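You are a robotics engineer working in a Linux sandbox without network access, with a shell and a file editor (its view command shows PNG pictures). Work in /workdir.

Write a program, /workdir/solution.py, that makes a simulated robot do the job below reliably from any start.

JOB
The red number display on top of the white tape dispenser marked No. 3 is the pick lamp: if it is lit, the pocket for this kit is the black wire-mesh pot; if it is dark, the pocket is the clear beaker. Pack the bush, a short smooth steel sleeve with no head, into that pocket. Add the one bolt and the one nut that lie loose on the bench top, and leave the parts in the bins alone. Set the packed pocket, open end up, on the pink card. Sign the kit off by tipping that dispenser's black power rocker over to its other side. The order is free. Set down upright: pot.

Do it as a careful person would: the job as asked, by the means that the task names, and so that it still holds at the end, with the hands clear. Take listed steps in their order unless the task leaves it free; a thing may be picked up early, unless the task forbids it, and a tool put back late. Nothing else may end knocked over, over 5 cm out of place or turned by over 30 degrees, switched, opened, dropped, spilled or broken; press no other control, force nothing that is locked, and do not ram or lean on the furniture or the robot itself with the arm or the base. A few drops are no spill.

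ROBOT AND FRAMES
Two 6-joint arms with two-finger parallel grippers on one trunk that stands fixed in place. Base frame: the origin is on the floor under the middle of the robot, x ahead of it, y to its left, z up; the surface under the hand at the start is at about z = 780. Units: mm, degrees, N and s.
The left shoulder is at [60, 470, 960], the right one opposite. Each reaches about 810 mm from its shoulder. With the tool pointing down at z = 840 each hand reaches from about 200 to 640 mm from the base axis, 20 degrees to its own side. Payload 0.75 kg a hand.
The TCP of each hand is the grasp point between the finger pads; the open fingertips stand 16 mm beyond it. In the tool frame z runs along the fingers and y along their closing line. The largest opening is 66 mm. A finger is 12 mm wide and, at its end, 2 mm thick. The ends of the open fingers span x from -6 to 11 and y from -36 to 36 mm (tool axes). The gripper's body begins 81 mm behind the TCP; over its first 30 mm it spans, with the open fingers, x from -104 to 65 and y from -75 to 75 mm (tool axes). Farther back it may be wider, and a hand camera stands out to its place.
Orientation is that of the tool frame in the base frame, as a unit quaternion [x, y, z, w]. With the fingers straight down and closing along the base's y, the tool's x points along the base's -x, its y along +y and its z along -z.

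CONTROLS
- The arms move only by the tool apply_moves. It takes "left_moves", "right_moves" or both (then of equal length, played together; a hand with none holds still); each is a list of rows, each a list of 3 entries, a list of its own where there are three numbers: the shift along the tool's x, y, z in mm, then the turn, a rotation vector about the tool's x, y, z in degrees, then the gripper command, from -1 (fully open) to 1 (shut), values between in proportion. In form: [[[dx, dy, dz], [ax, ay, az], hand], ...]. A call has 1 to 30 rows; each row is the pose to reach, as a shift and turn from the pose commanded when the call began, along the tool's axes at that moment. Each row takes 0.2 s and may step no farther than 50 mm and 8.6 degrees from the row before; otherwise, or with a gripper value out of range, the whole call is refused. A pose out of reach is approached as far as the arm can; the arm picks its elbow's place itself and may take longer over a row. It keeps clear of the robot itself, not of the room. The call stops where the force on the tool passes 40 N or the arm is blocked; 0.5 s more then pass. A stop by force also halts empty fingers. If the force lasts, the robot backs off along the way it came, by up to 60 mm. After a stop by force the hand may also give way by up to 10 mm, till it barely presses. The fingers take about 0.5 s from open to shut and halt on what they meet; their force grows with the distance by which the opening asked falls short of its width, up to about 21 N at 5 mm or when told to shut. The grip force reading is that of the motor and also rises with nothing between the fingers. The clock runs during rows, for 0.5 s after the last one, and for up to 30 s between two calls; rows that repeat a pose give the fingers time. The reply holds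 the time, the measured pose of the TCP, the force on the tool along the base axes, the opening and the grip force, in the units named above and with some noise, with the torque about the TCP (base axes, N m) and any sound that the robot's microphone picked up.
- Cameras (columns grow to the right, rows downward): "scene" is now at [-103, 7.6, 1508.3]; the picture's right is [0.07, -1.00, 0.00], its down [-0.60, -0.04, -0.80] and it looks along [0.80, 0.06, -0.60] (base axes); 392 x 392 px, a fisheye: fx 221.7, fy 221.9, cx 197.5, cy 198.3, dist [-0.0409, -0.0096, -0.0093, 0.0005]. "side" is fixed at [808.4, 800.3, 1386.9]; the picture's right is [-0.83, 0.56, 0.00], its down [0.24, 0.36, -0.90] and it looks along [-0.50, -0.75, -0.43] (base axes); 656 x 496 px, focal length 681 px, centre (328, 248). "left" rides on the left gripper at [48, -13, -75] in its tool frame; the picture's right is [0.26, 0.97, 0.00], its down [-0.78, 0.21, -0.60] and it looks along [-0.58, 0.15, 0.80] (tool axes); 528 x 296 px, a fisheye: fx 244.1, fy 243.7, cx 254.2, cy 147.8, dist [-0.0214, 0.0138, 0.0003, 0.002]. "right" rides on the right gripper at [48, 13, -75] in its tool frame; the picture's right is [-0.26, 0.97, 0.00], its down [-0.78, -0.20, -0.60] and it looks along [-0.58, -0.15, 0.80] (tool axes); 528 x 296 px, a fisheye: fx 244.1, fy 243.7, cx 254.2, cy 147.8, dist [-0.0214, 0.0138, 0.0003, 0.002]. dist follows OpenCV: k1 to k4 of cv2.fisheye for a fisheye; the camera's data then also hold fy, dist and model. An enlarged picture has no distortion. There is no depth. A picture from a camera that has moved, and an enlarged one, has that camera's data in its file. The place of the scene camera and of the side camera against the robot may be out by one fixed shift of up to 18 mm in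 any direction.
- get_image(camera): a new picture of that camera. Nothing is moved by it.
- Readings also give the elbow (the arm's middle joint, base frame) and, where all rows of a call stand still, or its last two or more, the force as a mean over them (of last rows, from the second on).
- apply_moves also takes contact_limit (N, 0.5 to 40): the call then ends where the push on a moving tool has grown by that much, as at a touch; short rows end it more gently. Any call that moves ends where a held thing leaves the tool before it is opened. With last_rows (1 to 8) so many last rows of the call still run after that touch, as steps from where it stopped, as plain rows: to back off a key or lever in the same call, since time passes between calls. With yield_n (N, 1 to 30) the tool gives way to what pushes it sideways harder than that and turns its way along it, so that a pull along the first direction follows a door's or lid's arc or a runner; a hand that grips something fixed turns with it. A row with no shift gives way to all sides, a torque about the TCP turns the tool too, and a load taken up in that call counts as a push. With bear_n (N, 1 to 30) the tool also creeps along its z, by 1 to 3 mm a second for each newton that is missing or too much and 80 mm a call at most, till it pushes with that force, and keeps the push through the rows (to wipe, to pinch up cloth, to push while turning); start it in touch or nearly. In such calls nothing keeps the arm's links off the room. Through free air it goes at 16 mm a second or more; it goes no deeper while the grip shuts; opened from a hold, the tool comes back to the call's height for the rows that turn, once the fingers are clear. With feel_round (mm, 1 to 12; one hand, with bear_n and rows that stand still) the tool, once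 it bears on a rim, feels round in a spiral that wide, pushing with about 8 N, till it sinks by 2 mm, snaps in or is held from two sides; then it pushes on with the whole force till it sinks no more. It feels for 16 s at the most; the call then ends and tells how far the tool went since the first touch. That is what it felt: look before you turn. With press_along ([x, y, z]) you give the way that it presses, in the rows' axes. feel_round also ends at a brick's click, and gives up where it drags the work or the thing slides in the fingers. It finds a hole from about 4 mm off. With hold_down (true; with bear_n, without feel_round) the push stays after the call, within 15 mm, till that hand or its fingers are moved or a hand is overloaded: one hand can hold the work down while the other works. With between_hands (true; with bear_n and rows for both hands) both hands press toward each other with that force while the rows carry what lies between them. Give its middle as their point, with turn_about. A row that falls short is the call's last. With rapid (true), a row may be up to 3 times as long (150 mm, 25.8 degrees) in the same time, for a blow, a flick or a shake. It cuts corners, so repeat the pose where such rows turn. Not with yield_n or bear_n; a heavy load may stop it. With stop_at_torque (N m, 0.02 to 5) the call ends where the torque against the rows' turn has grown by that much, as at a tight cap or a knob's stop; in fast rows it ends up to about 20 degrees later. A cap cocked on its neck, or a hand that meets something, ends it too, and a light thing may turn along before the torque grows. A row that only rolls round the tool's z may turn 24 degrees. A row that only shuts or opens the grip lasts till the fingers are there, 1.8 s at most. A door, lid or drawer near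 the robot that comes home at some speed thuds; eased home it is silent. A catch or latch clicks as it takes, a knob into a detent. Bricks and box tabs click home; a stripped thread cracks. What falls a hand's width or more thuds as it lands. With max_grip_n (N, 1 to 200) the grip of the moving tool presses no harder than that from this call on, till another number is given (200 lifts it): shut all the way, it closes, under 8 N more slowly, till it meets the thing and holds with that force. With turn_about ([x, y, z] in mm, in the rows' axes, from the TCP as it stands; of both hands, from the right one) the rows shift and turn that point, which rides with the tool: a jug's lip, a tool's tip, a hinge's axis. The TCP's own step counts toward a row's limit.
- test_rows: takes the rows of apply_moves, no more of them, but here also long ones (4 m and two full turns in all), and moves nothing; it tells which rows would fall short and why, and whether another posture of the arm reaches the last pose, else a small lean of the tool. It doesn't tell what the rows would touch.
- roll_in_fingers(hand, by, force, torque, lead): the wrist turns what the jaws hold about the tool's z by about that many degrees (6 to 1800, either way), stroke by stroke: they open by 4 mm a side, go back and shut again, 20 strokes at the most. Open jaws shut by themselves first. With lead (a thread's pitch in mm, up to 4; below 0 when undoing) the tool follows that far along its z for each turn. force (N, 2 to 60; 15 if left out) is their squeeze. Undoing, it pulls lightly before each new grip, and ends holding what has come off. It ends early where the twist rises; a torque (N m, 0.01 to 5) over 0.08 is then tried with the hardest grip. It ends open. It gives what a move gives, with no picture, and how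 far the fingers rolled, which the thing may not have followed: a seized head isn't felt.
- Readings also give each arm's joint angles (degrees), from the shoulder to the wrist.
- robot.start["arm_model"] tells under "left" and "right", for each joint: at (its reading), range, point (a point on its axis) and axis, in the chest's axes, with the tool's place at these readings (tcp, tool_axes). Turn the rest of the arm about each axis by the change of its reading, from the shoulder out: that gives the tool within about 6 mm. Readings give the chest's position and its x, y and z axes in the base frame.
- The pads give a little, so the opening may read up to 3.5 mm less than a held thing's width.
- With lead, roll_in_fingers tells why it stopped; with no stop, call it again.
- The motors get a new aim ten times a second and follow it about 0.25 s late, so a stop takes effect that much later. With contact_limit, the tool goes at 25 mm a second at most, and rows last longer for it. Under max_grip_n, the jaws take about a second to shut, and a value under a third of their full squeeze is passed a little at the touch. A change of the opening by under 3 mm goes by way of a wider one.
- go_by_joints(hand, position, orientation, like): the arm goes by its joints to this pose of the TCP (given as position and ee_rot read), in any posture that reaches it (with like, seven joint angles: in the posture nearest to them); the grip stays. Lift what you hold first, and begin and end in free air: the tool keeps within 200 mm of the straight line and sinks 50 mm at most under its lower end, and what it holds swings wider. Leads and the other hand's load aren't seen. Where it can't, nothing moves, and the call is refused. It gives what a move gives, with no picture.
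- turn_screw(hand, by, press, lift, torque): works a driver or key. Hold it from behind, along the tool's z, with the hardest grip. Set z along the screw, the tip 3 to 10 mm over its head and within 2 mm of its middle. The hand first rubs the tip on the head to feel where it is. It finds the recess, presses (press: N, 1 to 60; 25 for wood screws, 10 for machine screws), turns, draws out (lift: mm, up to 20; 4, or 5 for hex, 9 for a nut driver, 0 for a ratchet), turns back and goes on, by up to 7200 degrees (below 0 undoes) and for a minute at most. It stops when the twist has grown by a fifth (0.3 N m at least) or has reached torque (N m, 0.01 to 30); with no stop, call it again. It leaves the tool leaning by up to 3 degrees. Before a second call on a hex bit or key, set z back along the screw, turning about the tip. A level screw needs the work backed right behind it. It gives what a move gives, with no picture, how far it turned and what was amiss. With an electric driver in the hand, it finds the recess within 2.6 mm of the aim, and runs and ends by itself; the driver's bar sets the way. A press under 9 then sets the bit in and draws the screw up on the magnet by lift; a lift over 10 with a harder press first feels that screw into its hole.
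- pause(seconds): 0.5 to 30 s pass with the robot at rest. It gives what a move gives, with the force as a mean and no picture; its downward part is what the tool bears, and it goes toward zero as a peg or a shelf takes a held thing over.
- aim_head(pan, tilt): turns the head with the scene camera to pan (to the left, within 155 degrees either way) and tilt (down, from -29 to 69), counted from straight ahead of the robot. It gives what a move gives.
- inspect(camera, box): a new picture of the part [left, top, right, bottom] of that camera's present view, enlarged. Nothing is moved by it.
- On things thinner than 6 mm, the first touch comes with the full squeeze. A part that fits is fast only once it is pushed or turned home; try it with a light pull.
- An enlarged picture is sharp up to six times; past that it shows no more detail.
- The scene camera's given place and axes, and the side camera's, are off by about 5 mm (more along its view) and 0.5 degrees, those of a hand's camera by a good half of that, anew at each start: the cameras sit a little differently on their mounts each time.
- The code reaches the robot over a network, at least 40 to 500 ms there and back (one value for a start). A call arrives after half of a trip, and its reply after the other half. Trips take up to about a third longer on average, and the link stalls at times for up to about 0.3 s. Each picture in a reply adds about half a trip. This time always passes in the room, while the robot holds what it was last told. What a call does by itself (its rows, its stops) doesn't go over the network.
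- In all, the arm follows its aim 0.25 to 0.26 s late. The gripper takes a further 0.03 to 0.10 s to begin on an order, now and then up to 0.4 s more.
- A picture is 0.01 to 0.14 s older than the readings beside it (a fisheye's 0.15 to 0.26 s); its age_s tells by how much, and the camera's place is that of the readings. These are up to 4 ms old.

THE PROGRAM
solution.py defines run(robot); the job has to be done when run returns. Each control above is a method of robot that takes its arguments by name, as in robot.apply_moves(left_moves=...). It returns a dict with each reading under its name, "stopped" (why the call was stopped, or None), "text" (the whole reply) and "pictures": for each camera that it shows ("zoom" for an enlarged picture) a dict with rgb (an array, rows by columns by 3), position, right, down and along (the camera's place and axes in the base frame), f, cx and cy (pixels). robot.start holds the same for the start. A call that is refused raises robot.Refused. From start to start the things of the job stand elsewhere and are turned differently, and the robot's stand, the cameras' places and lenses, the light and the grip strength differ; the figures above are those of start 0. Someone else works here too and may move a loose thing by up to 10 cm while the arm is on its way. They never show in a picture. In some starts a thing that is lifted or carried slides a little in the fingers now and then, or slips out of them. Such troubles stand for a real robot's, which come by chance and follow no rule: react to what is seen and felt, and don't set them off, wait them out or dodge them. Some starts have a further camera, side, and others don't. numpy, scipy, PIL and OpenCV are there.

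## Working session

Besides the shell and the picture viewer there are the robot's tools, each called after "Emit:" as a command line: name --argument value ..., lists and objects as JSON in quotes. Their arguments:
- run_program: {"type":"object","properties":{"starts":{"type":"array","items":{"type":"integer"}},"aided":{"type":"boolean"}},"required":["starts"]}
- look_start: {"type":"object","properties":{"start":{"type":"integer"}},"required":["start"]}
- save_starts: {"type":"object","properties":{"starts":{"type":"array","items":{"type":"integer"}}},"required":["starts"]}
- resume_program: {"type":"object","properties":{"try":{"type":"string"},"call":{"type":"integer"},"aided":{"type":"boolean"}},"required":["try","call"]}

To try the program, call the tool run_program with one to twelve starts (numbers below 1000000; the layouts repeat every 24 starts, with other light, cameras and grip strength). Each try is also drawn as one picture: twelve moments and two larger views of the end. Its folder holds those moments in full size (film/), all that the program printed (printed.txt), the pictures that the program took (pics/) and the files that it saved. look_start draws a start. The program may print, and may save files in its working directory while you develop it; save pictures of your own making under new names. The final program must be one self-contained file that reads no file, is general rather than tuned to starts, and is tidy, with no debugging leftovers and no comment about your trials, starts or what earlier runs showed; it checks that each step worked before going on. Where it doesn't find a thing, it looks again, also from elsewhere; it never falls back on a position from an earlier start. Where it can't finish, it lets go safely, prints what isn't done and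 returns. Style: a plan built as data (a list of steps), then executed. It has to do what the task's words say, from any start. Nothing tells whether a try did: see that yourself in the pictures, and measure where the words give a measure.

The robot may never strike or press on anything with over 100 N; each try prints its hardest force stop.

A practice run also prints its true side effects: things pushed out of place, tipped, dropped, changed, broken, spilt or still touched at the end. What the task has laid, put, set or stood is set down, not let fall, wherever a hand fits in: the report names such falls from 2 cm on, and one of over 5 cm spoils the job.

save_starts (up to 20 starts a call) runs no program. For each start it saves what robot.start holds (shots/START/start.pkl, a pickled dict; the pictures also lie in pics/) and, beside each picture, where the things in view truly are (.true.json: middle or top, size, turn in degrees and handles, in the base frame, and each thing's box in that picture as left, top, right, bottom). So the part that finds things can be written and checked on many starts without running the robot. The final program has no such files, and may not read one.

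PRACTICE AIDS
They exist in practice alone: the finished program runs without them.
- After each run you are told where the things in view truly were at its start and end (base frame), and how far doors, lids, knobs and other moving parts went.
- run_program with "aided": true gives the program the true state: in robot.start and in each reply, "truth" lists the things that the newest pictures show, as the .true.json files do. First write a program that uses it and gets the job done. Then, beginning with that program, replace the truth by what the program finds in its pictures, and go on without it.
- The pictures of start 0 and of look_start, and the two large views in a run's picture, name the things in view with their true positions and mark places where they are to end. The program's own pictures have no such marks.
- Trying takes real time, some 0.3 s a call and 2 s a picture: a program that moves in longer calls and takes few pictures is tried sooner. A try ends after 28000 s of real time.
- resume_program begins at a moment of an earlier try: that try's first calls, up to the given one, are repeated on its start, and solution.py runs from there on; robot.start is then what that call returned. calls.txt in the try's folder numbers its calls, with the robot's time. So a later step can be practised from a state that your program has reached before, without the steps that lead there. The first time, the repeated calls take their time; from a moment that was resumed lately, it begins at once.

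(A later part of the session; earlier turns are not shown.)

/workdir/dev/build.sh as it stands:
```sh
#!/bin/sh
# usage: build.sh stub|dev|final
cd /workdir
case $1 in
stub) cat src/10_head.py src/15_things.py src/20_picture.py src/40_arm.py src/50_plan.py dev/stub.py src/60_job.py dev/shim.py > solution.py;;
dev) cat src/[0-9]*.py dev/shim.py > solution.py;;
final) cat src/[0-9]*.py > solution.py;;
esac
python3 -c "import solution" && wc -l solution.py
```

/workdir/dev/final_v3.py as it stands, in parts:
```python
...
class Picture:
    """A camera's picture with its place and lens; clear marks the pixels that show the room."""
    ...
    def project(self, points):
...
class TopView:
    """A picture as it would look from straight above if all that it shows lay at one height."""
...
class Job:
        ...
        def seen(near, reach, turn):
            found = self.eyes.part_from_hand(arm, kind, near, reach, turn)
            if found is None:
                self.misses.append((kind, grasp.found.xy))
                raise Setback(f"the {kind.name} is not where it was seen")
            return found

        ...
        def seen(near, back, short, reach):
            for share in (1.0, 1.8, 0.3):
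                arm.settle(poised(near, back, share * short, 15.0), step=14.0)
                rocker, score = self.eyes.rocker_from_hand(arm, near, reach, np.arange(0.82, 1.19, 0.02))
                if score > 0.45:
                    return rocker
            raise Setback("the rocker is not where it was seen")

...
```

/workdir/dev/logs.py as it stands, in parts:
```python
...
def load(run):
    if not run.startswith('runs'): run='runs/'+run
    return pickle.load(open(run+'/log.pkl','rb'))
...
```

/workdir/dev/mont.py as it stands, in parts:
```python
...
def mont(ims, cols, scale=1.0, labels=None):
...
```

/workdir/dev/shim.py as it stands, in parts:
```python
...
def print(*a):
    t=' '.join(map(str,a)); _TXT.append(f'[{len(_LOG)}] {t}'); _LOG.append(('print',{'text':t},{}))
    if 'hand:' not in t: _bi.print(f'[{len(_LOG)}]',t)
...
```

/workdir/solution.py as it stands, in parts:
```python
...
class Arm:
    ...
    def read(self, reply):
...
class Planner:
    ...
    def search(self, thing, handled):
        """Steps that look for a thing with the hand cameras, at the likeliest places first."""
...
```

View /workdir/runs/034_start112/film.png

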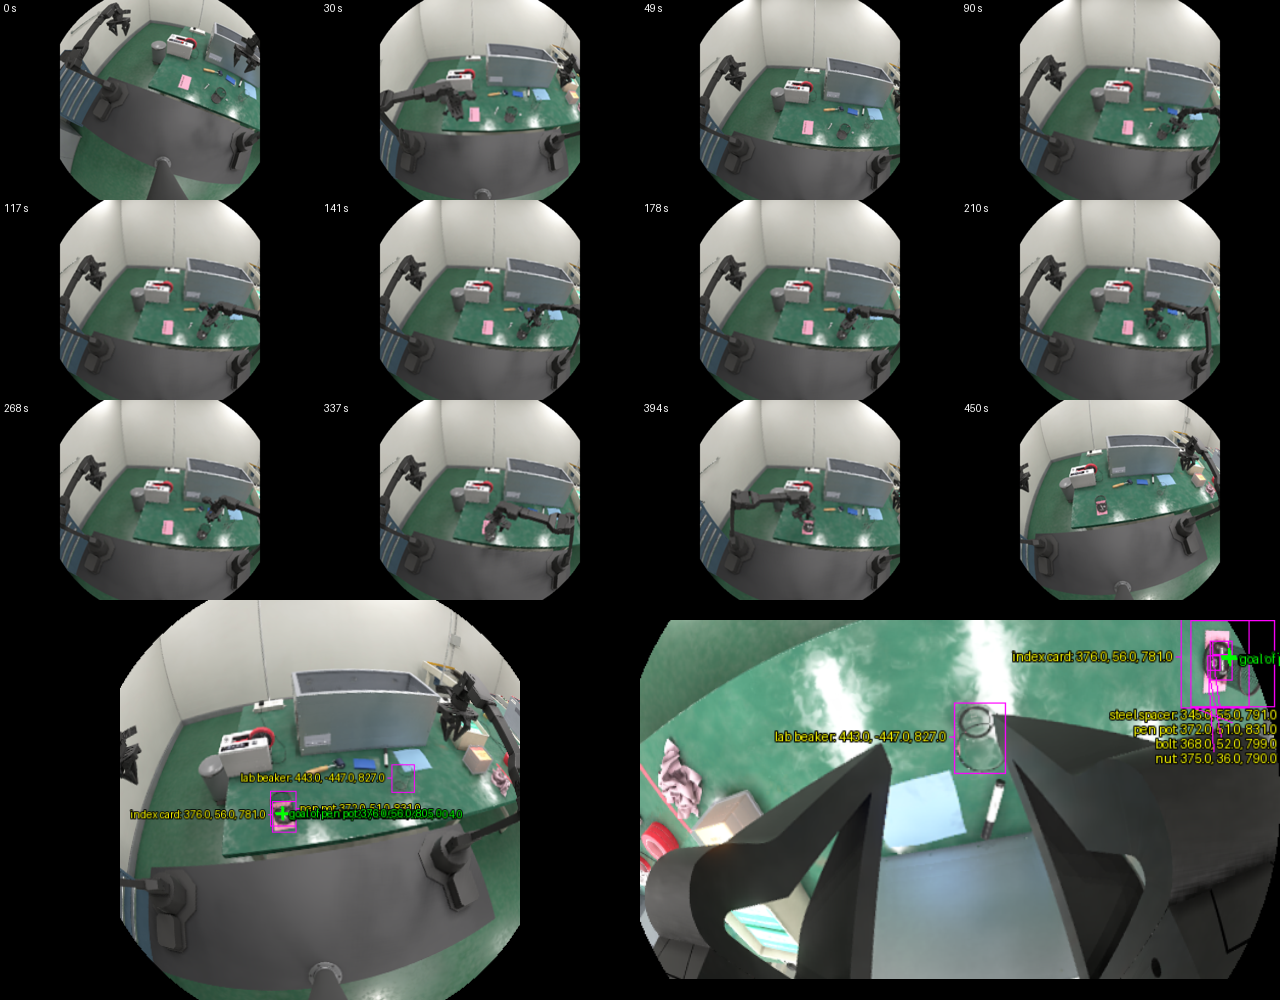

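Emit:
run_program --starts '[113,114,115,116,117,118]'

```text
start 113: the program ran to its end; ended at 325 s after 176 calls; force stops 0; side effects: none; picture: runs/035_start113/film.png
truly, at the start (base frame, mm): steel spacer middle [269.0, -294.0, 785.0], turned -73.0 degrees; pen pot middle [398.0, -196.0, 829.0], turned 80.0 degrees; bolt middle [248.0, -213.0, 789.0], turned 81.0 degrees; nut middle [446.0, -288.0, 784.0], turned 79.0 degrees; index card middle [317.0, -2.0, 781.0], turned -35.0 degrees; third dispenser power switch middle [648.0, 279.0, 939.0], turned to 7.0 degrees (shut -7.0, open 7.0)
truly, at the end (base frame, mm): steel spacer middle [329.0, -10.0, 791.0], turned -141.0 degrees; pen pot middle [317.0, 2.0, 831.0], turned 105.0 degrees; bolt middle [312.0, 4.0, 794.0], turned 75.0 degrees; nut middle [341.0, 11.0, 794.0], turned 53.0 degrees; index card middle [317.0, -2.0, 781.0], turned -35.0 degrees; third dispenser power switch middle [648.0, 279.0, 939.0], turned to -7.0 degrees (shut -7.0, open 7.0); lab beaker middle [443.0, -462.0, 827.0], turned -90.0 degrees
truly, parts that move: third dispenser power switch turns from -7 (shut) to 7 (open) degrees: 7 at the start, -7 to 7 on the way, -7 at the end; pressure roller wheel turns from 0 (shut) to 360 (open) degrees: 1.3 at the start, 1.3 to 1.3 on the way, 1.3 at the end; third dispenser mode switch turns from -7 (shut) to 7 (open) degrees: -7 at the start, -7 to -7 on the way, -7 at the end; third dispenser reel hub turns from 0 (shut) to 360 (open) degrees: 0 at the start, 0 to 0 on the way, -0 at the end; third dispenser long length key slides from 0 (shut) to 2 (open) mm: -0 at the start, -0 to -0 on the way, -0 at the end; third dispenser short length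 key slides from 0 (shut) to 2 (open) mm: -0 at the start, -0 to -0 on the way, -0 at the end; third dispenser tab length key slides from 0 (shut) to 2 (open) mm: -0 at the start, -0 to -0 on the way, -0 at the end; third dispenser feed key slides from 0 (shut) to 2 (open) mm: -0 at the start, -0 to -0 on the way, -0 at the end
right hand: calibrate the camera
left hand: calibrate the camera
right hand: take the bolt
right hand: pack the bolt
right hand: check the bolt
right hand: take the bush
right hand: pack the bush
right hand: check the bush
right hand: take the nut
right hand: pack the nut
right hand: check the nut
right hand: carry the pot
left hand: tip the rocker
the kit is packed and signed off

start 114: the program ran to its end; ended at 333 s after 193 calls; force stops 0; side effects: none; picture: runs/035_start114/film.png
truly, at the start (base frame, mm): steel spacer middle [436.0, -75.0, 785.0], turned -65.0 degrees; pen pot middle [455.0, 35.0, 829.0], turned 43.0 degrees; bolt middle [315.0, 161.0, 789.0], turned -7.0 degrees; nut middle [358.0, 92.0, 784.0], turned -136.0 degrees; index card middle [298.0, 275.0, 781.0], turned 98.0 degrees; third dispenser power switch middle [648.0, 329.0, 939.0], turned to 7.0 degrees (shut -7.0, open 7.0); third dispenser mode switch middle [648.0, 192.0, 939.0], turned to -7.0 degrees (shut -7.0, open 7.0); third dispenser long length key middle [648.0, 247.0, 936.0], slid to -0.0 (shut 0.0, open 2.0); third dispenser short length key middle [648.0, 266.0, 936.0], slid to -0.0 (shut 0.0, open 2.0); third dispenser tab length key middle [648.0, 285.0, 936.0], slid to -0.0 (shut 0.0, open 2.0)
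truly, at the end (base frame, mm): steel spacer middle [287.0, 250.0, 791.0], turned -81.0 degrees; pen pot middle [306.0, 259.0, 831.0], turned 34.0 degrees; bolt middle [309.0, 263.0, 801.0], turned -38.0 degrees; nut middle [307.0, 257.0, 790.0], turned -104.0 degrees; index card middle [302.0, 271.0, 781.0], turned 98.0 degrees; third dispenser power switch middle [648.0, 329.0, 939.0], turned to -7.0 degrees (shut -7.0, open 7.0); third dispenser feed key middle [648.0, 304.0, 936.0], slid to -0.0 (shut 0.0, open 2.0); third dispenser tab length key middle [648.0, 285.0, 936.0], slid to -0.0 (shut 0.0, open 2.0)
truly, parts that move: third dispenser power switch turns from -7 (shut) to 7 (open) degrees: 7 at the start, -7 to 7 on the way, -7 at the end; third dispenser mode switch turns from -7 (shut) to 7 (open) degrees: -7 at the start, -7 to -7 on the way, -7 at the end; third dispenser long length key slides from 0 (shut) to 2 (open) mm: -0 at the start, -0 to -0 on the way, -0 at the end; third dispenser short length key slides from 0 (shut) to 2 (open) mm: -0 at the start, -0 to -0 on the way, -0 at the end; third dispenser tab length key slides from 0 (shut) to 2 (open) mm: -0 at the start, -0 to -0 on the way, -0 at the end; third dispenser feed key slides from 0 (shut) to 2 (open) mm: -0 at the start, -0 to -0 on the way, -0 at the end; third dispenser reel hub turns from 0 (shut) to 360 (open) degrees: 0 at the start, 0 to 0 on the way, -0 at the end; pressure roller wheel turns from 0 (shut) to 360 (open) degrees: 1.3 at the start, 1.3 to 43.4 on the way, 43.4 at the end
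right hand: calibrate the camera
left hand: calibrate the camera
left hand: carry the pot
setback: the pot is not where it was seen
left hand: carry the pot
left hand: take the nut
left hand: pack the nut
left hand: check the nut
left hand: take the bolt
left hand: pack the bolt
left hand: check the bolt
left hand: take the bush
left hand: pack the bush
left hand: check the bush
left hand: tip the rocker
the kit is packed and signed off

start 115: the program ran to its end; ended at 403 s after 220 calls; force stops 0; side effects: none; picture: runs/035_start115/film.png
truly, at the start (base frame, mm): steel spacer middle [348.0, -180.0, 785.0], turned -55.0 degrees; pen pot middle [471.0, -98.0, 829.0], turned -87.0 degrees; bolt middle [335.0, -104.0, 789.0], turned -149.0 degrees; nut middle [369.0, -390.0, 784.0], turned 65.0 degrees; index card middle [363.0, 77.0, 781.0], turned 146.0 degrees; third dispenser power switch middle [648.0, 329.0, 939.0], turned to 7.0 degrees (shut -7.0, open 7.0); third dispenser mode switch middle [648.0, 192.0, 939.0], turned to -7.0 degrees (shut -7.0, open 7.0)
truly, at the end (base frame, mm): steel spacer middle [346.0, 68.0, 791.0], turned 8.0 degrees; pen pot middle [359.0, 75.0, 831.0], turned -65.0 degrees; bolt middle [371.0, 63.0, 792.0], turned -126.0 degrees; nut middle [355.0, 70.0, 800.0], turned 126.0 degrees; index card middle [362.0, 77.0, 781.0], turned 146.0 degrees; third dispenser power switch middle [648.0, 329.0, 939.0], turned to -7.0 degrees (shut -7.0, open 7.0); lab beaker middle [443.0, -400.0, 827.0], turned -90.0 degrees
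truly, parts that move: third dispenser power switch turns from -7 (shut) to 7 (open) degrees: 7 at the start, -7 to 7 on the way, -7 at the end; third dispenser mode switch turns from -7 (shut) to 7 (open) degrees: -7 at the start, -7 to -7 on the way, -7 at the end; third dispenser feed key slides from 0 (shut) to 2 (open) mm: -0 at the start, -0 to -0 on the way, -0 at the end; third dispenser tab length key slides from 0 (shut) to 2 (open) mm: -0 at the start, -0 to -0 on the way, -0 at the end; pressure roller wheel turns from 0 (shut) to 360 (open) degrees: 1.3 at the start, 1.3 to 1.3 on the way, 1.3 at the end; third dispenser reel hub turns from 0 (shut) to 360 (open) degrees: 0 at the start, 0 to 0 on the way, -0 at the end; third dispenser long length key slides from 0 (shut) to 2 (open) mm: -0 at the start, -0 to -0 on the way, -0 at the end; third dispenser short length key slides from 0 (shut) to 2 (open) mm: -0 at the start, -0 to -0 on the way, -0 at the end
right hand: calibrate the camera
left hand: calibrate the camera
right hand: take the bolt
right hand: pack the bolt
right hand: check the bolt
right hand: take the bush
right hand: pack the bush
right hand: check the bush
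right hand: take the nut
right hand: pack the nut
right hand: check the nut
right hand: carry the pot
left hand: carry the pot
left hand: tip the rocker
the kit is packed and signed off

start 116: the program ran to its end; ended at 316 s after 195 calls; force stops 0; side effects: none; picture: runs/035_start116/film.png
truly, at the start (base frame, mm): steel spacer middle [263.0, -131.0, 785.0], turned -70.0 degrees; pen pot middle [436.0, 36.0, 829.0], turned -5.0 degrees; bolt middle [318.0, 86.0, 789.0], turned -119.0 degrees; nut middle [320.0, -132.0, 784.0], turned 139.0 degrees; index card middle [313.0, 219.0, 781.0], turned -63.0 degrees; third dispenser power switch middle [648.0, 329.0, 939.0], turned to 7.0 degrees (shut -7.0, open 7.0); third dispenser mode switch middle [648.0, 192.0, 939.0], turned to -7.0 degrees (shut -7.0, open 7.0); third dispenser long length key middle [648.0, 247.0, 936.0], slid to -0.0 (shut 0.0, open 2.0); third dispenser short length key middle [648.0, 266.0, 936.0], slid to -0.0 (shut 0.0, open 2.0); third dispenser tab length key middle [648.0, 285.0, 936.0], slid to -0.0 (shut 0.0, open 2.0); third dispenser feed key middle [648.0, 304.0, 936.0], slid to -0.0 (shut 0.0, open 2.0)
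truly, at the end (base frame, mm): steel spacer middle [339.0, 228.0, 791.0], turned 121.0 degrees; pen pot middle [317.0, 215.0, 831.0], turned 2.0 degrees; bolt middle [311.0, 213.0, 795.0], turned -50.0 degrees; nut middle [319.0, 245.0, 794.0], turned 175.0 degrees; index card middle [313.0, 219.0, 781.0], turned -63.0 degrees; third dispenser power switch middle [648.0, 329.0, 939.0], turned to -7.0 degrees (shut -7.0, open 7.0); third dispenser feed key middle [648.0, 304.0, 936.0], slid to -0.0 (shut 0.0, open 2.0); third dispenser tab length key middle [648.0, 285.0, 936.0], slid to -0.0 (shut 0.0, open 2.0)
truly, parts that move: third dispenser power switch turns from -7 (shut) to 7 (open) degrees: 7 at the start, -7 to 7 on the way, -7 at the end; third dispenser mode switch turns from -7 (shut) to 7 (open) degrees: -7 at the start, -7 to -7 on the way, -7 at the end; third dispenser long length key slides from 0 (shut) to 2 (open) mm: -0 at the start, -0 to -0 on the way, -0 at the end; third dispenser short length key slides from 0 (shut) to 2 (open) mm: -0 at the start, -0 to -0 on the way, -0 at the end; third dispenser tab length key slides from 0 (shut) to 2 (open) mm: -0 at the start, -0 to -0 on the way, -0 at the end; third dispenser feed key slides from 0 (shut) to 2 (open) mm: -0 at the start, -0 to -0 on the way, -0 at the end; third dispenser reel hub turns from 0 (shut) to 360 (open) degrees: 0 at the start, 0 to 0 on the way, -0 at the end; pressure roller wheel turns from 0 (shut) to 360 (open) degrees: 1.3 at the start, 1.3 to 1.3 on the way, 1.3 at the end
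right hand: calibrate the camera
left hand: calibrate the camera
left hand: carry the pot
left hand: take the bolt
left hand: pack the bolt
left hand: check the bolt
left hand: take the bush
left hand: pack the bush
left hand: check the bush
left hand: take the nut
left hand: pack the nut
left hand: check the nut
left hand: tip the rocker
the kit is packed and signed off

start 117: the program ran to its end; ended at 305 s after 168 calls; force stops 0; side effects: none; picture: runs/035_start117/film.png
truly, at the start (base frame, mm): steel spacer middle [335.0, -385.0, 785.0], turned -72.0 degrees; pen pot middle [463.0, -102.0, 829.0], turned -156.0 degrees; bolt middle [296.0, -165.0, 789.0], turned -111.0 degrees; nut middle [488.0, -286.0, 784.0], turned -133.0 degrees; index card middle [297.0, 68.0, 781.0], turned -70.0 degrees; third dispenser power switch middle [648.0, 229.0, 939.0], turned to 7.0 degrees (shut -7.0, open 7.0); third dispenser mode switch middle [648.0, 92.0, 939.0], turned to -7.0 degrees (shut -7.0, open 7.0); third dispenser long length key middle [648.0, 147.0, 936.0], slid to -0.0 (shut 0.0, open 2.0); third dispenser short length key middle [648.0, 166.0, 936.0], slid to -0.0 (shut 0.0, open 2.0); third dispenser tab length key middle [648.0, 185.0, 936.0], slid to -0.0 (shut 0.0, open 2.0); third dispenser feed key middle [648.0, 204.0, 936.0], slid to -0.0 (shut 0.0, open 2.0)
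truly, at the end (base frame, mm): steel spacer middle [299.0, 89.0, 791.0], turned -115.0 degrees; pen pot middle [296.0, 74.0, 831.0], turned -128.0 degrees; bolt middle [307.0, 64.0, 794.0], turned -119.0 degrees; nut middle [286.0, 61.0, 790.0], turned 101.0 degrees; index card middle [298.0, 70.0, 781.0], turned -70.0 degrees; third dispenser power switch middle [648.0, 229.0, 939.0], turned to -7.0 degrees (shut -7.0, open 7.0); lab beaker middle [443.0, -400.0, 827.0], turned -90.0 degrees
truly, parts that move: third dispenser power switch turns from -7 (shut) to 7 (open) degrees: 7 at the start, -7 to 7 on the way, -7 at the end; third dispenser mode switch turns from -7 (shut) to 7 (open) degrees: -7 at the start, -7 to -7 on the way, -7 at the end; third dispenser long length key slides from 0 (shut) to 2 (open) mm: -0 at the start, -0 to -0 on the way, -0 at the end; third dispenser short length key slides from 0 (shut) to 2 (open) mm: -0 at the start, -0 to -0 on the way, -0 at the end; third dispenser tab length key slides from 0 (shut) to 2 (open) mm: -0 at the start, -0 to -0 on the way, -0 at the end; third dispenser feed key slides from 0 (shut) to 2 (open) mm: -0 at the start, -0 to -0 on the way, -0 at the end; pressure roller wheel turns from 0 (shut) to 360 (open) degrees: 1.3 at the start, 1.3 to 1.3 on the way, 1.3 at the end; third dispenser reel hub turns from 0 (shut) to 360 (open) degrees: 0 at the start, 0 to 0 on the way, -0 at the end
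right hand: calibrate the camera
left hand: calibrate the camera
right hand: take the bolt
right hand: pack the bolt
right hand: check the bolt
right hand: take the nut
right hand: pack the nut
right hand: check the nut
right hand: take the bush
right hand: pack the bush
right hand: check the bush
right hand: carry the pot
left hand: tip the rocker
the kit is packed and signed off

start 118: the program ran to its end; ended at 320 s after 171 calls; force stops 0; side effects: none; picture: runs/035_start118/film.png
truly, at the start (base frame, mm): steel spacer middle [418.0, -311.0, 785.0], turned -70.0 degrees; pen pot middle [476.0, -219.0, 829.0], turned -77.0 degrees; bolt middle [321.0, -241.0, 789.0], turned 34.0 degrees; nut middle [402.0, -407.0, 784.0], turned -41.0 degrees; index card middle [472.0, -92.0, 781.0], turned -22.0 degrees; third dispenser power switch middle [698.0, 329.0, 939.0], turned to 7.0 degrees (shut -7.0, open 7.0)
truly, at the end (base frame, mm): steel spacer middle [456.0, -66.0, 791.0], turned 20.0 degrees; pen pot middle [465.0, -89.0, 831.0], turned -62.0 degrees; bolt middle [464.0, -84.0, 794.0], turned 60.0 degrees; nut middle [469.0, -95.0, 794.0], turned 57.0 degrees; index card middle [472.0, -92.0, 781.0], turned -22.0 degrees; third dispenser power switch middle [698.0, 329.0, 939.0], turned to -7.0 degrees (shut -7.0, open 7.0); lab beaker middle [493.0, -420.0, 827.0], turned -90.0 degrees
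truly, parts that move: third dispenser power switch turns from -7 (shut) to 7 (open) degrees: 7 at the start, -7 to 7 on the way, -7 at the end; pressure roller wheel turns from 0 (shut) to 360 (open) degrees: 1.3 at the start, 1.3 to 1.3 on the way, 1.3 at the end; third dispenser mode switch turns from -7 (shut) to 7 (open) degrees: -7 at the start, -7 to -7 on the way, -7 at the end; third dispenser reel hub turns from 0 (shut) to 360 (open) degrees: 0 at the start, 0 to 0 on the way, -0 at the end; third dispenser feed key slides from 0 (shut) to 2 (open) mm: -0 at the start, -0 to -0 on the way, -0 at the end; third dispenser roller knob turns from -70 (shut) to 70 (open) degrees: 70 at the start, 70 to 70 on the way, 70 at the end; third dispenser tab length key slides from 0 (shut) to 2 (open) mm: -0 at the start, -0 to -0 on the way, -0 at the end; third dispenser short length key slides from 0 (shut) to 2 (open) mm: -0 at the start, -0 to -0 on the way, -0 at the end
right hand: calibrate the camera
left hand: calibrate the camera
right hand: take the bolt
right hand: pack the bolt
right hand: check the bolt
right hand: take the nut
right hand: pack the nut
right hand: check the nut
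right hand: take the bush
right hand: pack the bush
right hand: check the bush
right hand: carry the pot
left hand: tip the rocker
the kit is packed and signed off
```

View /workdir/runs/035_start114/film.png

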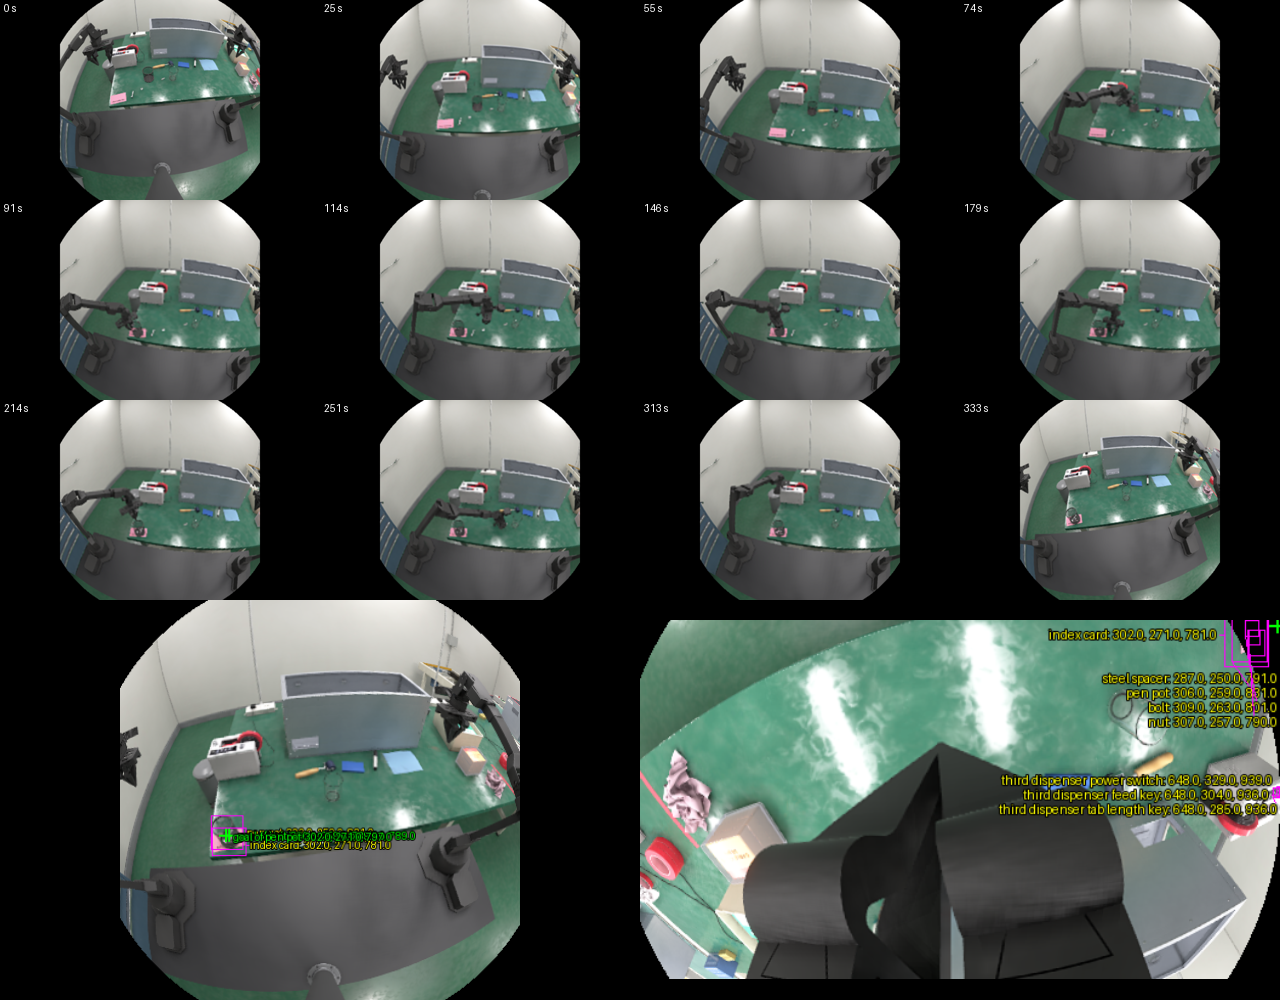

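```bash
cd /workdir/runs/035_start114 && ls . film | head -60; wc -l calls.txt; cat calls.txt | cut -c1-200 | head -200
```

```text
.:
calls.txt
film
film.png
pics
printed.txt
solution.py

film:
00_0s.png
01_25s.png
02_55s.png
03_74s.png
04_91s.png
05_114s.png
06_146s.png
07_179s.png
08_214s.png
09_251s.png
10_313s.png
11_333s.png
193 calls.txt
1 3.3 s apply_moves
2 4.5 s apply_moves
3 6.5 s apply_moves
4 6.7 s inspect
5 8.0 s apply_moves
6 9.7 s apply_moves
7 9.8 s inspect
8 11.2 s aim_head
9 11.3 s get_image
10 11.5 s inspect
11 12.7 s inspect
12 13.0 s inspect
13 13.2 s inspect
14 13.3 s inspect
15 13.5 s inspect
16 13.7 s inspect
17 25.2 s apply_moves
18 30.7 s apply_moves
19 30.8 s get_image
20 33.0 s apply_moves
21 33.2 s get_image
22 35.0 s apply_moves
23 40.5 s apply_moves
24 41.7 s aim_head
25 41.8 s get_image
26 42.0 s inspect
27 42.4 s inspect
28 42.7 s inspect
29 42.9 s inspect
30 43.0 s inspect
31 43.2 s inspect
32 43.4 s inspect
33 55.3 s apply_moves
34 61.2 s apply_moves
35 61.3 s get_image
36 63.4 s apply_moves
37 63.5 s get_image
38 65.7 s apply_moves
39 67.6 s apply_moves
40 69.4 s apply_moves
41 71.3 s apply_moves
42 73.5 s apply_moves
43 75.0 s apply_moves
44 78.6 s apply_moves
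45 82.3 s apply_moves
46 84.5 s apply_moves
47 86.8 s apply_moves
48 89.0 s apply_moves
49 91.3 s apply_moves
50 93.5 s apply_moves
51 94.7 s apply_moves
52 94.8 s inspect
53 97.2 s apply_moves
54 98.5 s apply_moves
55 99.9 s apply_moves
56 101.7 s apply_moves
57 103.0 s apply_moves
58 106.8 s apply_moves
59 107.0 s inspect
60 108.3 s apply_moves
61 113.8 s apply_moves
62 113.9 s inspect
63 116.1 s apply_moves
64 116.2 s inspect
65 117.8 s apply_moves
66 119.2 s apply_moves
67 121.5 s apply_moves
68 123.7 s apply_moves
69 124.9 s apply_moves
70 125.1 s inspect
71 127.6 s apply_moves
72 129.4 s apply_moves
73 131.3 s apply_moves
74 132.7 s apply_moves
75 135.8 s apply_moves
76 135.9 s get_image
77 138.1 s apply_moves
78 139.3 s apply_moves
79 139.4 s get_image
80 141.0 s apply_moves
81 142.9 s apply_moves
82 144.7 s apply_moves
83 146.4 s apply_moves
84 147.8 s apply_moves
85 149.2 s apply_moves
86 150.7 s apply_moves
87 152.3 s apply_moves
88 153.7 s apply_moves
89 159.2 s apply_moves
90 159.3 s get_image
91 159.8 s inspect
92 161.3 s apply_moves
93 165.6 s apply_moves
94 165.7 s inspect
95 169.2 s apply_moves
96 169.4 s inspect
97 171.4 s apply_moves
98 173.1 s apply_moves
99 175.3 s apply_moves
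100 177.5 s apply_moves
101 178.8 s apply_moves
102 178.9 s inspect
103 181.5 s apply_moves
104 183.3 s apply_moves
105 185.2 s apply_moves
106 186.6 s apply_moves
107 190.1 s apply_moves
108 190.2 s get_image
109 192.4 s apply_moves
110 192.5 s get_image
111 194.1 s apply_moves
112 195.7 s apply_moves
113 197.3 s apply_moves
114 199.0 s apply_moves
115 200.6 s apply_moves
116 202.1 s apply_moves
117 203.7 s apply_moves
118 205.1 s apply_moves
119 206.8 s apply_moves
120 208.2 s apply_moves
121 213.7 s apply_moves
122 213.9 s get_image
123 214.3 s inspect
124 215.9 s apply_moves
125 222.6 s apply_moves
126 223.4 s apply_moves
127 223.5 s inspect
128 225.8 s apply_moves
129 226.0 s inspect
130 227.8 s apply_moves
131 229.1 s apply_moves
132 230.3 s apply_moves
133 232.3 s apply_moves
134 234.6 s apply_moves
135 236.8 s apply_moves
136 238.1 s apply_moves
137 238.2 s inspect
138 240.2 s apply_moves
139 241.6 s apply_moves
140 242.9 s apply_moves
141 244.2 s apply_moves
142 246.2 s apply_moves
143 248.5 s apply_moves
144 250.7 s apply_moves
145 251.9 s apply_moves
146 252.1 s inspect
147 254.7 s apply_moves
148 256.7 s apply_moves
149 258.7 s apply_moves
150 260.2 s apply_moves
151 264.0 s apply_moves
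152 264.2 s get_image
153 266.4 s apply_moves
154 267.6 s apply_moves
155 267.8 s get_image
156 269.4 s apply_moves
157 271.2 s apply_moves
158 273.0 s apply_moves
159 275.0 s apply_moves
160 276.6 s apply_moves
161 278.1 s apply_moves
162 279.5 s apply_moves
163 281.1 s apply_moves
164 282.6 s apply_moves
165 288.0 s apply_moves
166 288.2 s get_image
167 288.7 s inspect
168 290.0 s apply_moves
169 296.8 s apply_moves
170 302.4 s apply_moves
171 303.8 s apply_moves
172 303.9 s inspect
173 306.8 s apply_moves
174 306.9 s inspect
175 309.0 s apply_moves
176 309.1 s inspect
177 311.4 s apply_moves
178 311.5 s inspect
179 313.0 s apply_moves
180 314.3 s apply_moves
181 316.5 s apply_moves
182 319.6 s apply_moves
183 326.3 s apply_moves
184 330.1 s apply_moves
185 331.5 s aim_head
186 331.6 s get_image
187 331.8 s inspect
188 332.1 s inspect
189 332.3 s inspect
190 332.5 s inspect
191 332.7 s inspect
192 332.9 s inspect
193 333.1 s inspect
```

```bash
cd /workdir && grep -rl "pressure roller" --include=*.json . | head -5; ls shots | head -40; grep -rh "pressure roller wheel turns" runs/*/ 2>/dev/null | head -3
```

```text
0
1
10
11
12
13
14
15
16
17
18
19
2
20
21
22
23
3
4
5
6
7
8
9
```

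```bash
cd /workdir/runs/035_start114 && ls pics | grep png | tail -30; cat ../../dev/mont.py | head -30
```

```text
096_left.png
109_left.png
110_zoom.png
113_zoom.png
116_zoom.png
123_zoom.png
130_left.png
132_left.png
146_left.png
147_zoom.png
151_zoom.png
154_zoom.png
163_zoom.png
173_zoom.png
180_left.png
183_left.png
195_left.png
196_zoom.png
202_zoom.png
204_zoom.png
206_zoom.png
208_zoom.png
218_scene.png
219_zoom.png
220_zoom.png
221_zoom.png
222_zoom.png
223_zoom.png
224_zoom.png
225_zoom.png
import sys, cv2, numpy as np
def mont(ims, cols, scale=1.0, labels=None):
    ims=[cv2.resize(i,None,fx=scale,fy=scale,interpolation=cv2.INTER_CUBIC if scale>1 else cv2.INTER_AREA) if scale!=1 else i.copy() for i in ims]
    h=max(i.shape[0] for i in ims); w=max(i.shape[1] for i in ims)
    rows=(len(ims)+cols-1)//cols
    out=np.zeros((rows*h,cols*w,3),np.uint8)
    for k,i in enumerate(ims):
        if i.ndim==2: i=cv2.cvtColor(i,cv2.COLOR_GRAY2BGR)
        if labels: cv2.putText(i,str(labels[k]),(4,16),0,0.55,(0,255,255),2)
        out[k//cols*h:k//cols*h+i.shape[0],k%cols*w:k%cols*w+i.shape[1]]=i
    return out
if __name__=='__main__':
    out,cols,scale=sys.argv[1],int(sys.argv[2]),float(sys.argv[3])
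    fs=sys.argv[4:]
    cv2.imwrite(out,mont([cv2.imread(f) for f in fs],cols,scale,[f.replace('/pics','').replace('.png','')[-22:] for f in fs]))
```

```bash
cd /workdir && grep -rl "roller" shots runs --include=*.json --include=*.txt | head; grep -rh "roller" runs/*/printed.txt | head -3
```

```text
runs/003_start0/printed.txt
{'stopped': None, 'text': 'right hand would fall short: row 1 (row 1: the arm is stretched; short by 246.0 mm and 0.0 degrees; no clear posture reaches the last pose from here)', 'right hand would fall short': 'row 1 (row 1: the arm is stretched; short by 246.0 mm and 0.0 degrees; no clear posture reaches the last pose from here)', 'truth': [{'name': 'steel spacer', 'centre': [409.0, -343.0, 785.0], 'size': [32.0, 10.0, 11.0], 'yaw': -24.0, 'tilt': 0, 'foot_top_z': [780.0, 791.0]}, {'name': 'pen pot', 'centre': [519.0, -233.0, 829.0], 'size': [80.0, 80.0, 98.0], 'yaw': -28.0, 'tilt': 0, 'foot_top_z': [780.0, 878.0]}, {'name': 'bolt', 'centre': [330.0, -247.0, 789.0], 'size': [58.0, 20.0, 17.0], 'yaw': 177.0, 'tilt': 0, 'foot_top_z': [780.0, 797.0]}, {'name': 'nut', 'centre': [343.0, -285.0, 784.0], 'size': [19.0, 16.0, 8.0], 'yaw': 41.0, 'tilt': 0, 'foot_top_z': [780.0, 788.0]}, {'name': 'index card', 'centre': [402.0, -73.0, 781.0], 'size': [127.0, 76.0, 2.0], 'yaw': -80.0, 'tilt': 0, 'foot_top_z': [780.0, 782.0]}, {'name': 'third dispenser power switch', 'centre': [698.0, 279.0, 939.0], 'handles': [[698.0, 287.0, 940.0]], 'moves': 'turns', 'axis': [-1.0, 0.0, 0.0], 'pivot': [698.0, 279.0, 938.0], 'now': 7.0, 'shut_open': [-7.0, 7.0]}, {'name': 'lab beaker', 'centre': [493.0, -469.0, 827.0], 'size': [75.0, 71.0, 95.0], 'yaw': -90.0, 'tilt': 0, 'foot_top_z': [780.0, 875.0]}, {'name': 'pressure roller', 'centre': [632.0, -137.0, 793.0], 'size':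 [172.0, 49.0, 26.0], 'yaw': -78.0, 'tilt': 0, 'foot_top_z': [780.0, 807.0]}, {'name': 'pressure roller wheel', 'centre': [649.0, -215.0, 797.0], 'moves': 'turns', 'axis': [0.98, 0.21, 0.0], 'pivot': [649.0, -215.0, 797.0], 'now': 1.3, 'shut_open': [0.0, 360.0]}, {'name': 'plastic tape applicator', 'centre': [645.0, -330.0, 785.0], 'size': [100.0, 72.0, 11.0], 'yaw': -104.0, 'tilt': 0, 'foot_top_z': [780.0, 791.0]}, {'name': 'marker pen', 'centre': [670.0, -450.0, 789.0], 'size': [135.0, 20.0, 18.0], 'yaw': -20.0, 'tilt': 0, 'foot_top_z': [780.0, 798.0]}], 'pictures': {}}
```

```bash
cd /workdir/runs/035_start114 && ls pics | grep png | head -40 | tr '\n' ' '; cd /workdir; P=runs/035_start114/pics; python3 dev/mont.py view/a.png 2 1.3 $(ls $P/*_left.png | sed -n 2,7p)
```

```text
000_left.png 000_right.png 000_scene.png 000_side.png 005_zoom.png 008_zoom.png 010_scene.png 011_zoom.png 012_zoom.png 013_zoom.png 014_zoom.png 015_zoom.png 016_zoom.png 017_zoom.png 022_left.png 024_left.png 029_scene.png 030_zoom.png 031_zoom.png 032_zoom.png 033_zoom.png 034_zoom.png 035_zoom.png 036_zoom.png 041_left.png 043_left.png 063_zoom.png 072_zoom.png 076_zoom.png 078_zoom.png 085_zoom.png 092_left.png 096_left.png 109_left.png 110_zoom.png 113_zoom.png 116_zoom.png 123_zoom.png 130_left.png 132_left.png 
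```

View /workdir/view/a.png

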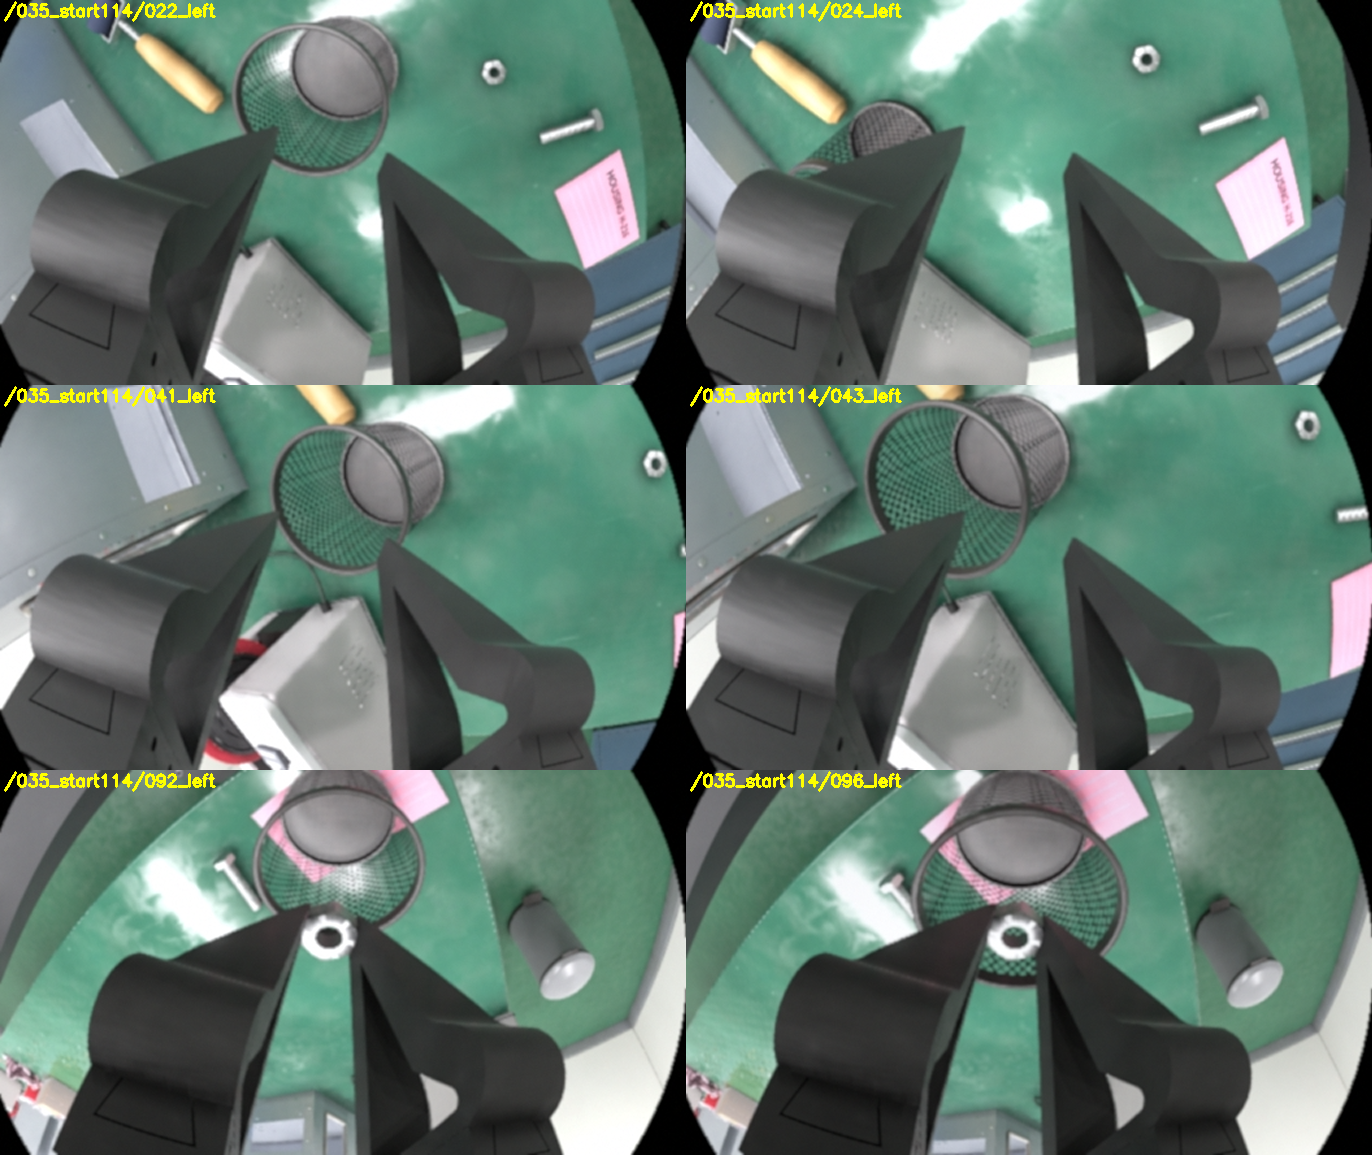

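```bash
cd /workdir && cat > dev/t40.py <<'E'
import sys, json, glob, cv2, numpy as np
sys.path.insert(0,'/workdir'); sys.path.insert(0,'/workdir/dev')
import importlib.util
spec=importlib.util.spec_from_file_location('s','/workdir/dev/final_v3.py'); s=importlib.util.module_from_spec(spec); spec.loader.exec_module(s)
from mont import mont
P='/workdir/runs/035_start114/pics/'
def pic(n):
    d=json.load(open(P+n+'.json')); d['rgb']=cv2.imread(P+n+'.png')[...,::-1].copy(); return s.Picture(d)
ims=[];labs=[]
for f in sorted(glob.glob(P+'*.png')):
    n=f.split('/')[-1][:-4]
    p=pic(n)
    px=p.project(np.array([[580.,-60.,790.]]))[0]
    if 0<px[0]<p.size[0] and 0<px[1]<p.size[1]:
        v=s.TopView(p,(560.,-50.),(110.,150.),790.,1.0)
        im=np.uint8(v.rgb[...,::-1]*v.seen[...,None]).transpose(1,0,2)[::-1,::-1].copy()
        ims.append(im); labs.append(n)
cv2.imwrite('/workdir/view/a.png',mont(ims,5,1.0,labs)); print(labs)
E
python3 dev/t40.py
```

```text
['000_left', '000_right', '000_scene', '000_side', '010_scene', '015_zoom', '016_zoom', '022_left', '024_left', '029_scene', '034_zoom', '035_zoom', '092_left', '096_left', '130_left', '132_left', '180_left', '183_left', '218_scene', '223_zoom', '224_zoom']
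```

View /workdir/view/a.png

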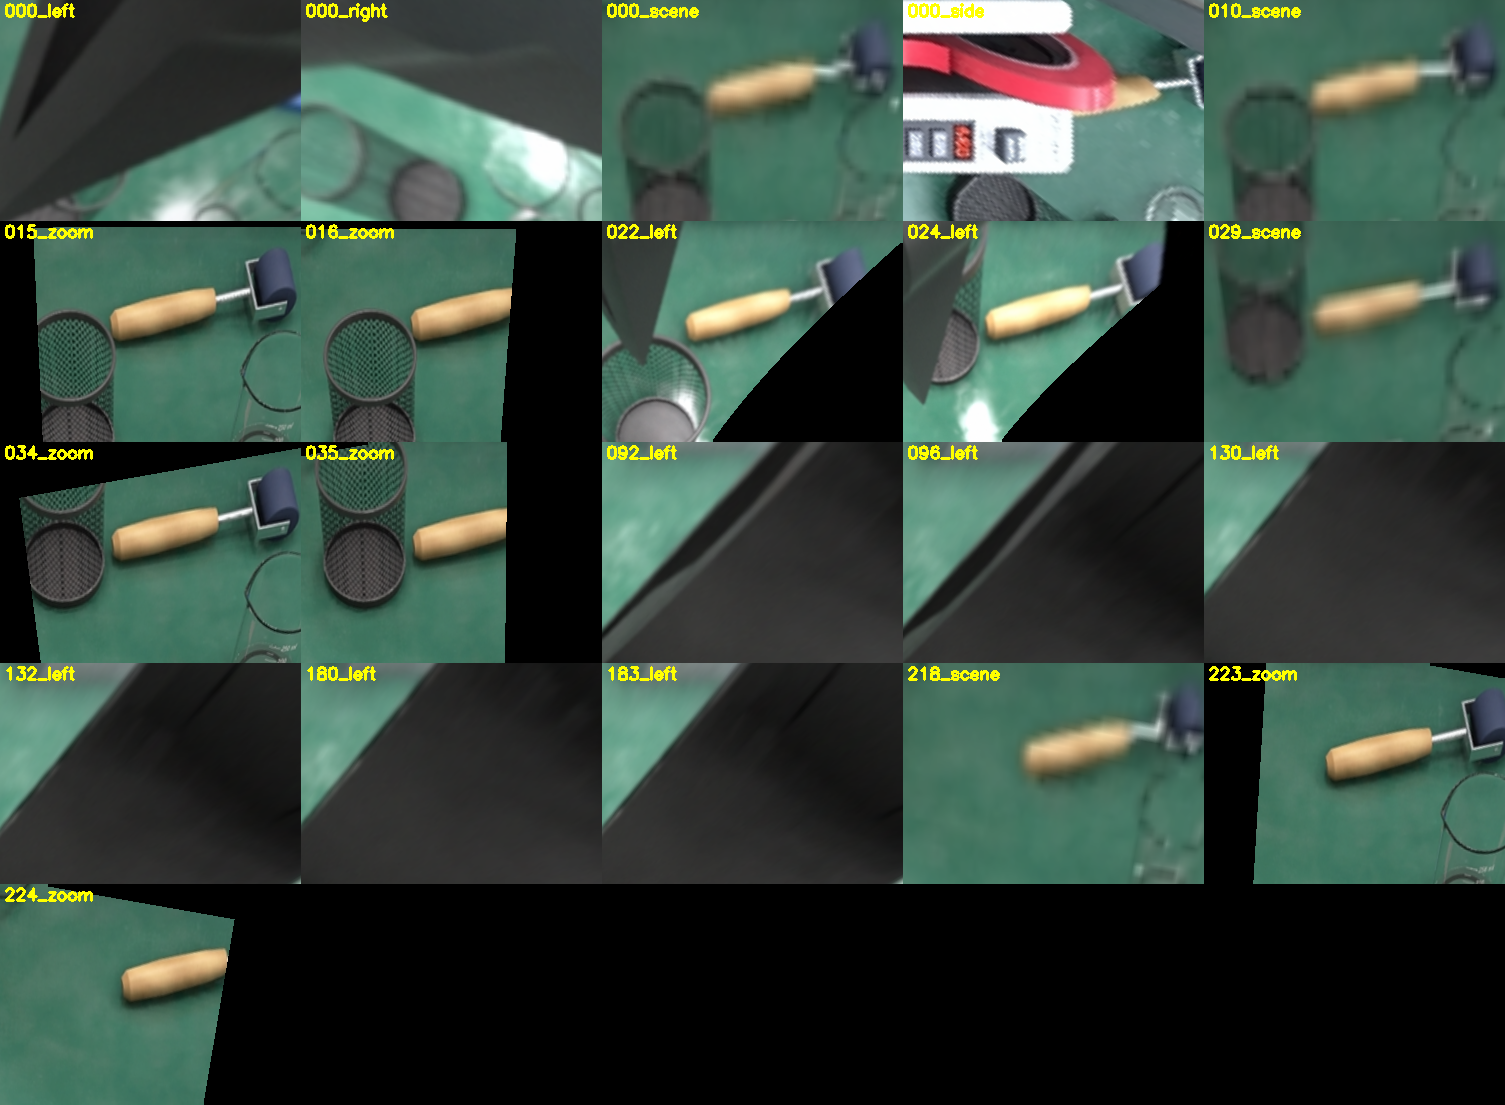

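```bash
cd /workdir && (python3 -m pycodestyle --max-line-length=120 solution.py 2>&1 | head -20); (python3 -m pyflakes solution.py 2>&1 | head); python3 - <<'E'
import re
t=open('/workdir/solution.py').read()
print([t[:m.start()].count('\n')+1 for m in re.finditer(r'\n{4,}',t)])
print([l for l in t.split('\n') if re.search(r'\bopen\(|truth|pickle|imwrite|imread|np\.load|os\.',l)])
E
```

```text
python3.13: No module named pycodestyle
python3.13: No module named pyflakes
[43]
[]
```

```bash
cd /workdir && python3 - <<'E'
p='src/10_head.py'; t=open(p).read().rstrip('\n')+'\n'; open(p,'w').write(t)
E
dev/build.sh final; diff solution.py dev/final_v3.py; python3 - <<'E'
import re
t=open('/workdir/solution.py').read()
print([t[:m.start()].count('\n')+1 for m in re.finditer(r'\n{4,}',t)])
E
sed -n 38,50p solution.py; cp solution.py dev/final_v4.py; md5sum solution.py
```

```text
1429 solution.py
45a46
> 
[]
def wrapped(degrees, period=360.0):
    return (degrees + period / 2) % period - period / 2


def distance(a, b):
    return float(np.hypot(a[0] - b[0], a[1] - b[1]))


# ---------------------------------------------------------------------------- the things

Ring = namedtuple("Ring", "height radii")
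Cup = namedtuple("Cup", "name radius height rim foot")
POT = Cup("pot", 40.0, 98.0, Ring(97.0, (36.6, 40.0)), Ring(6.0, (41.0,)))
490c576843d57c3cda57ca1bea06c3c0  solution.py
```

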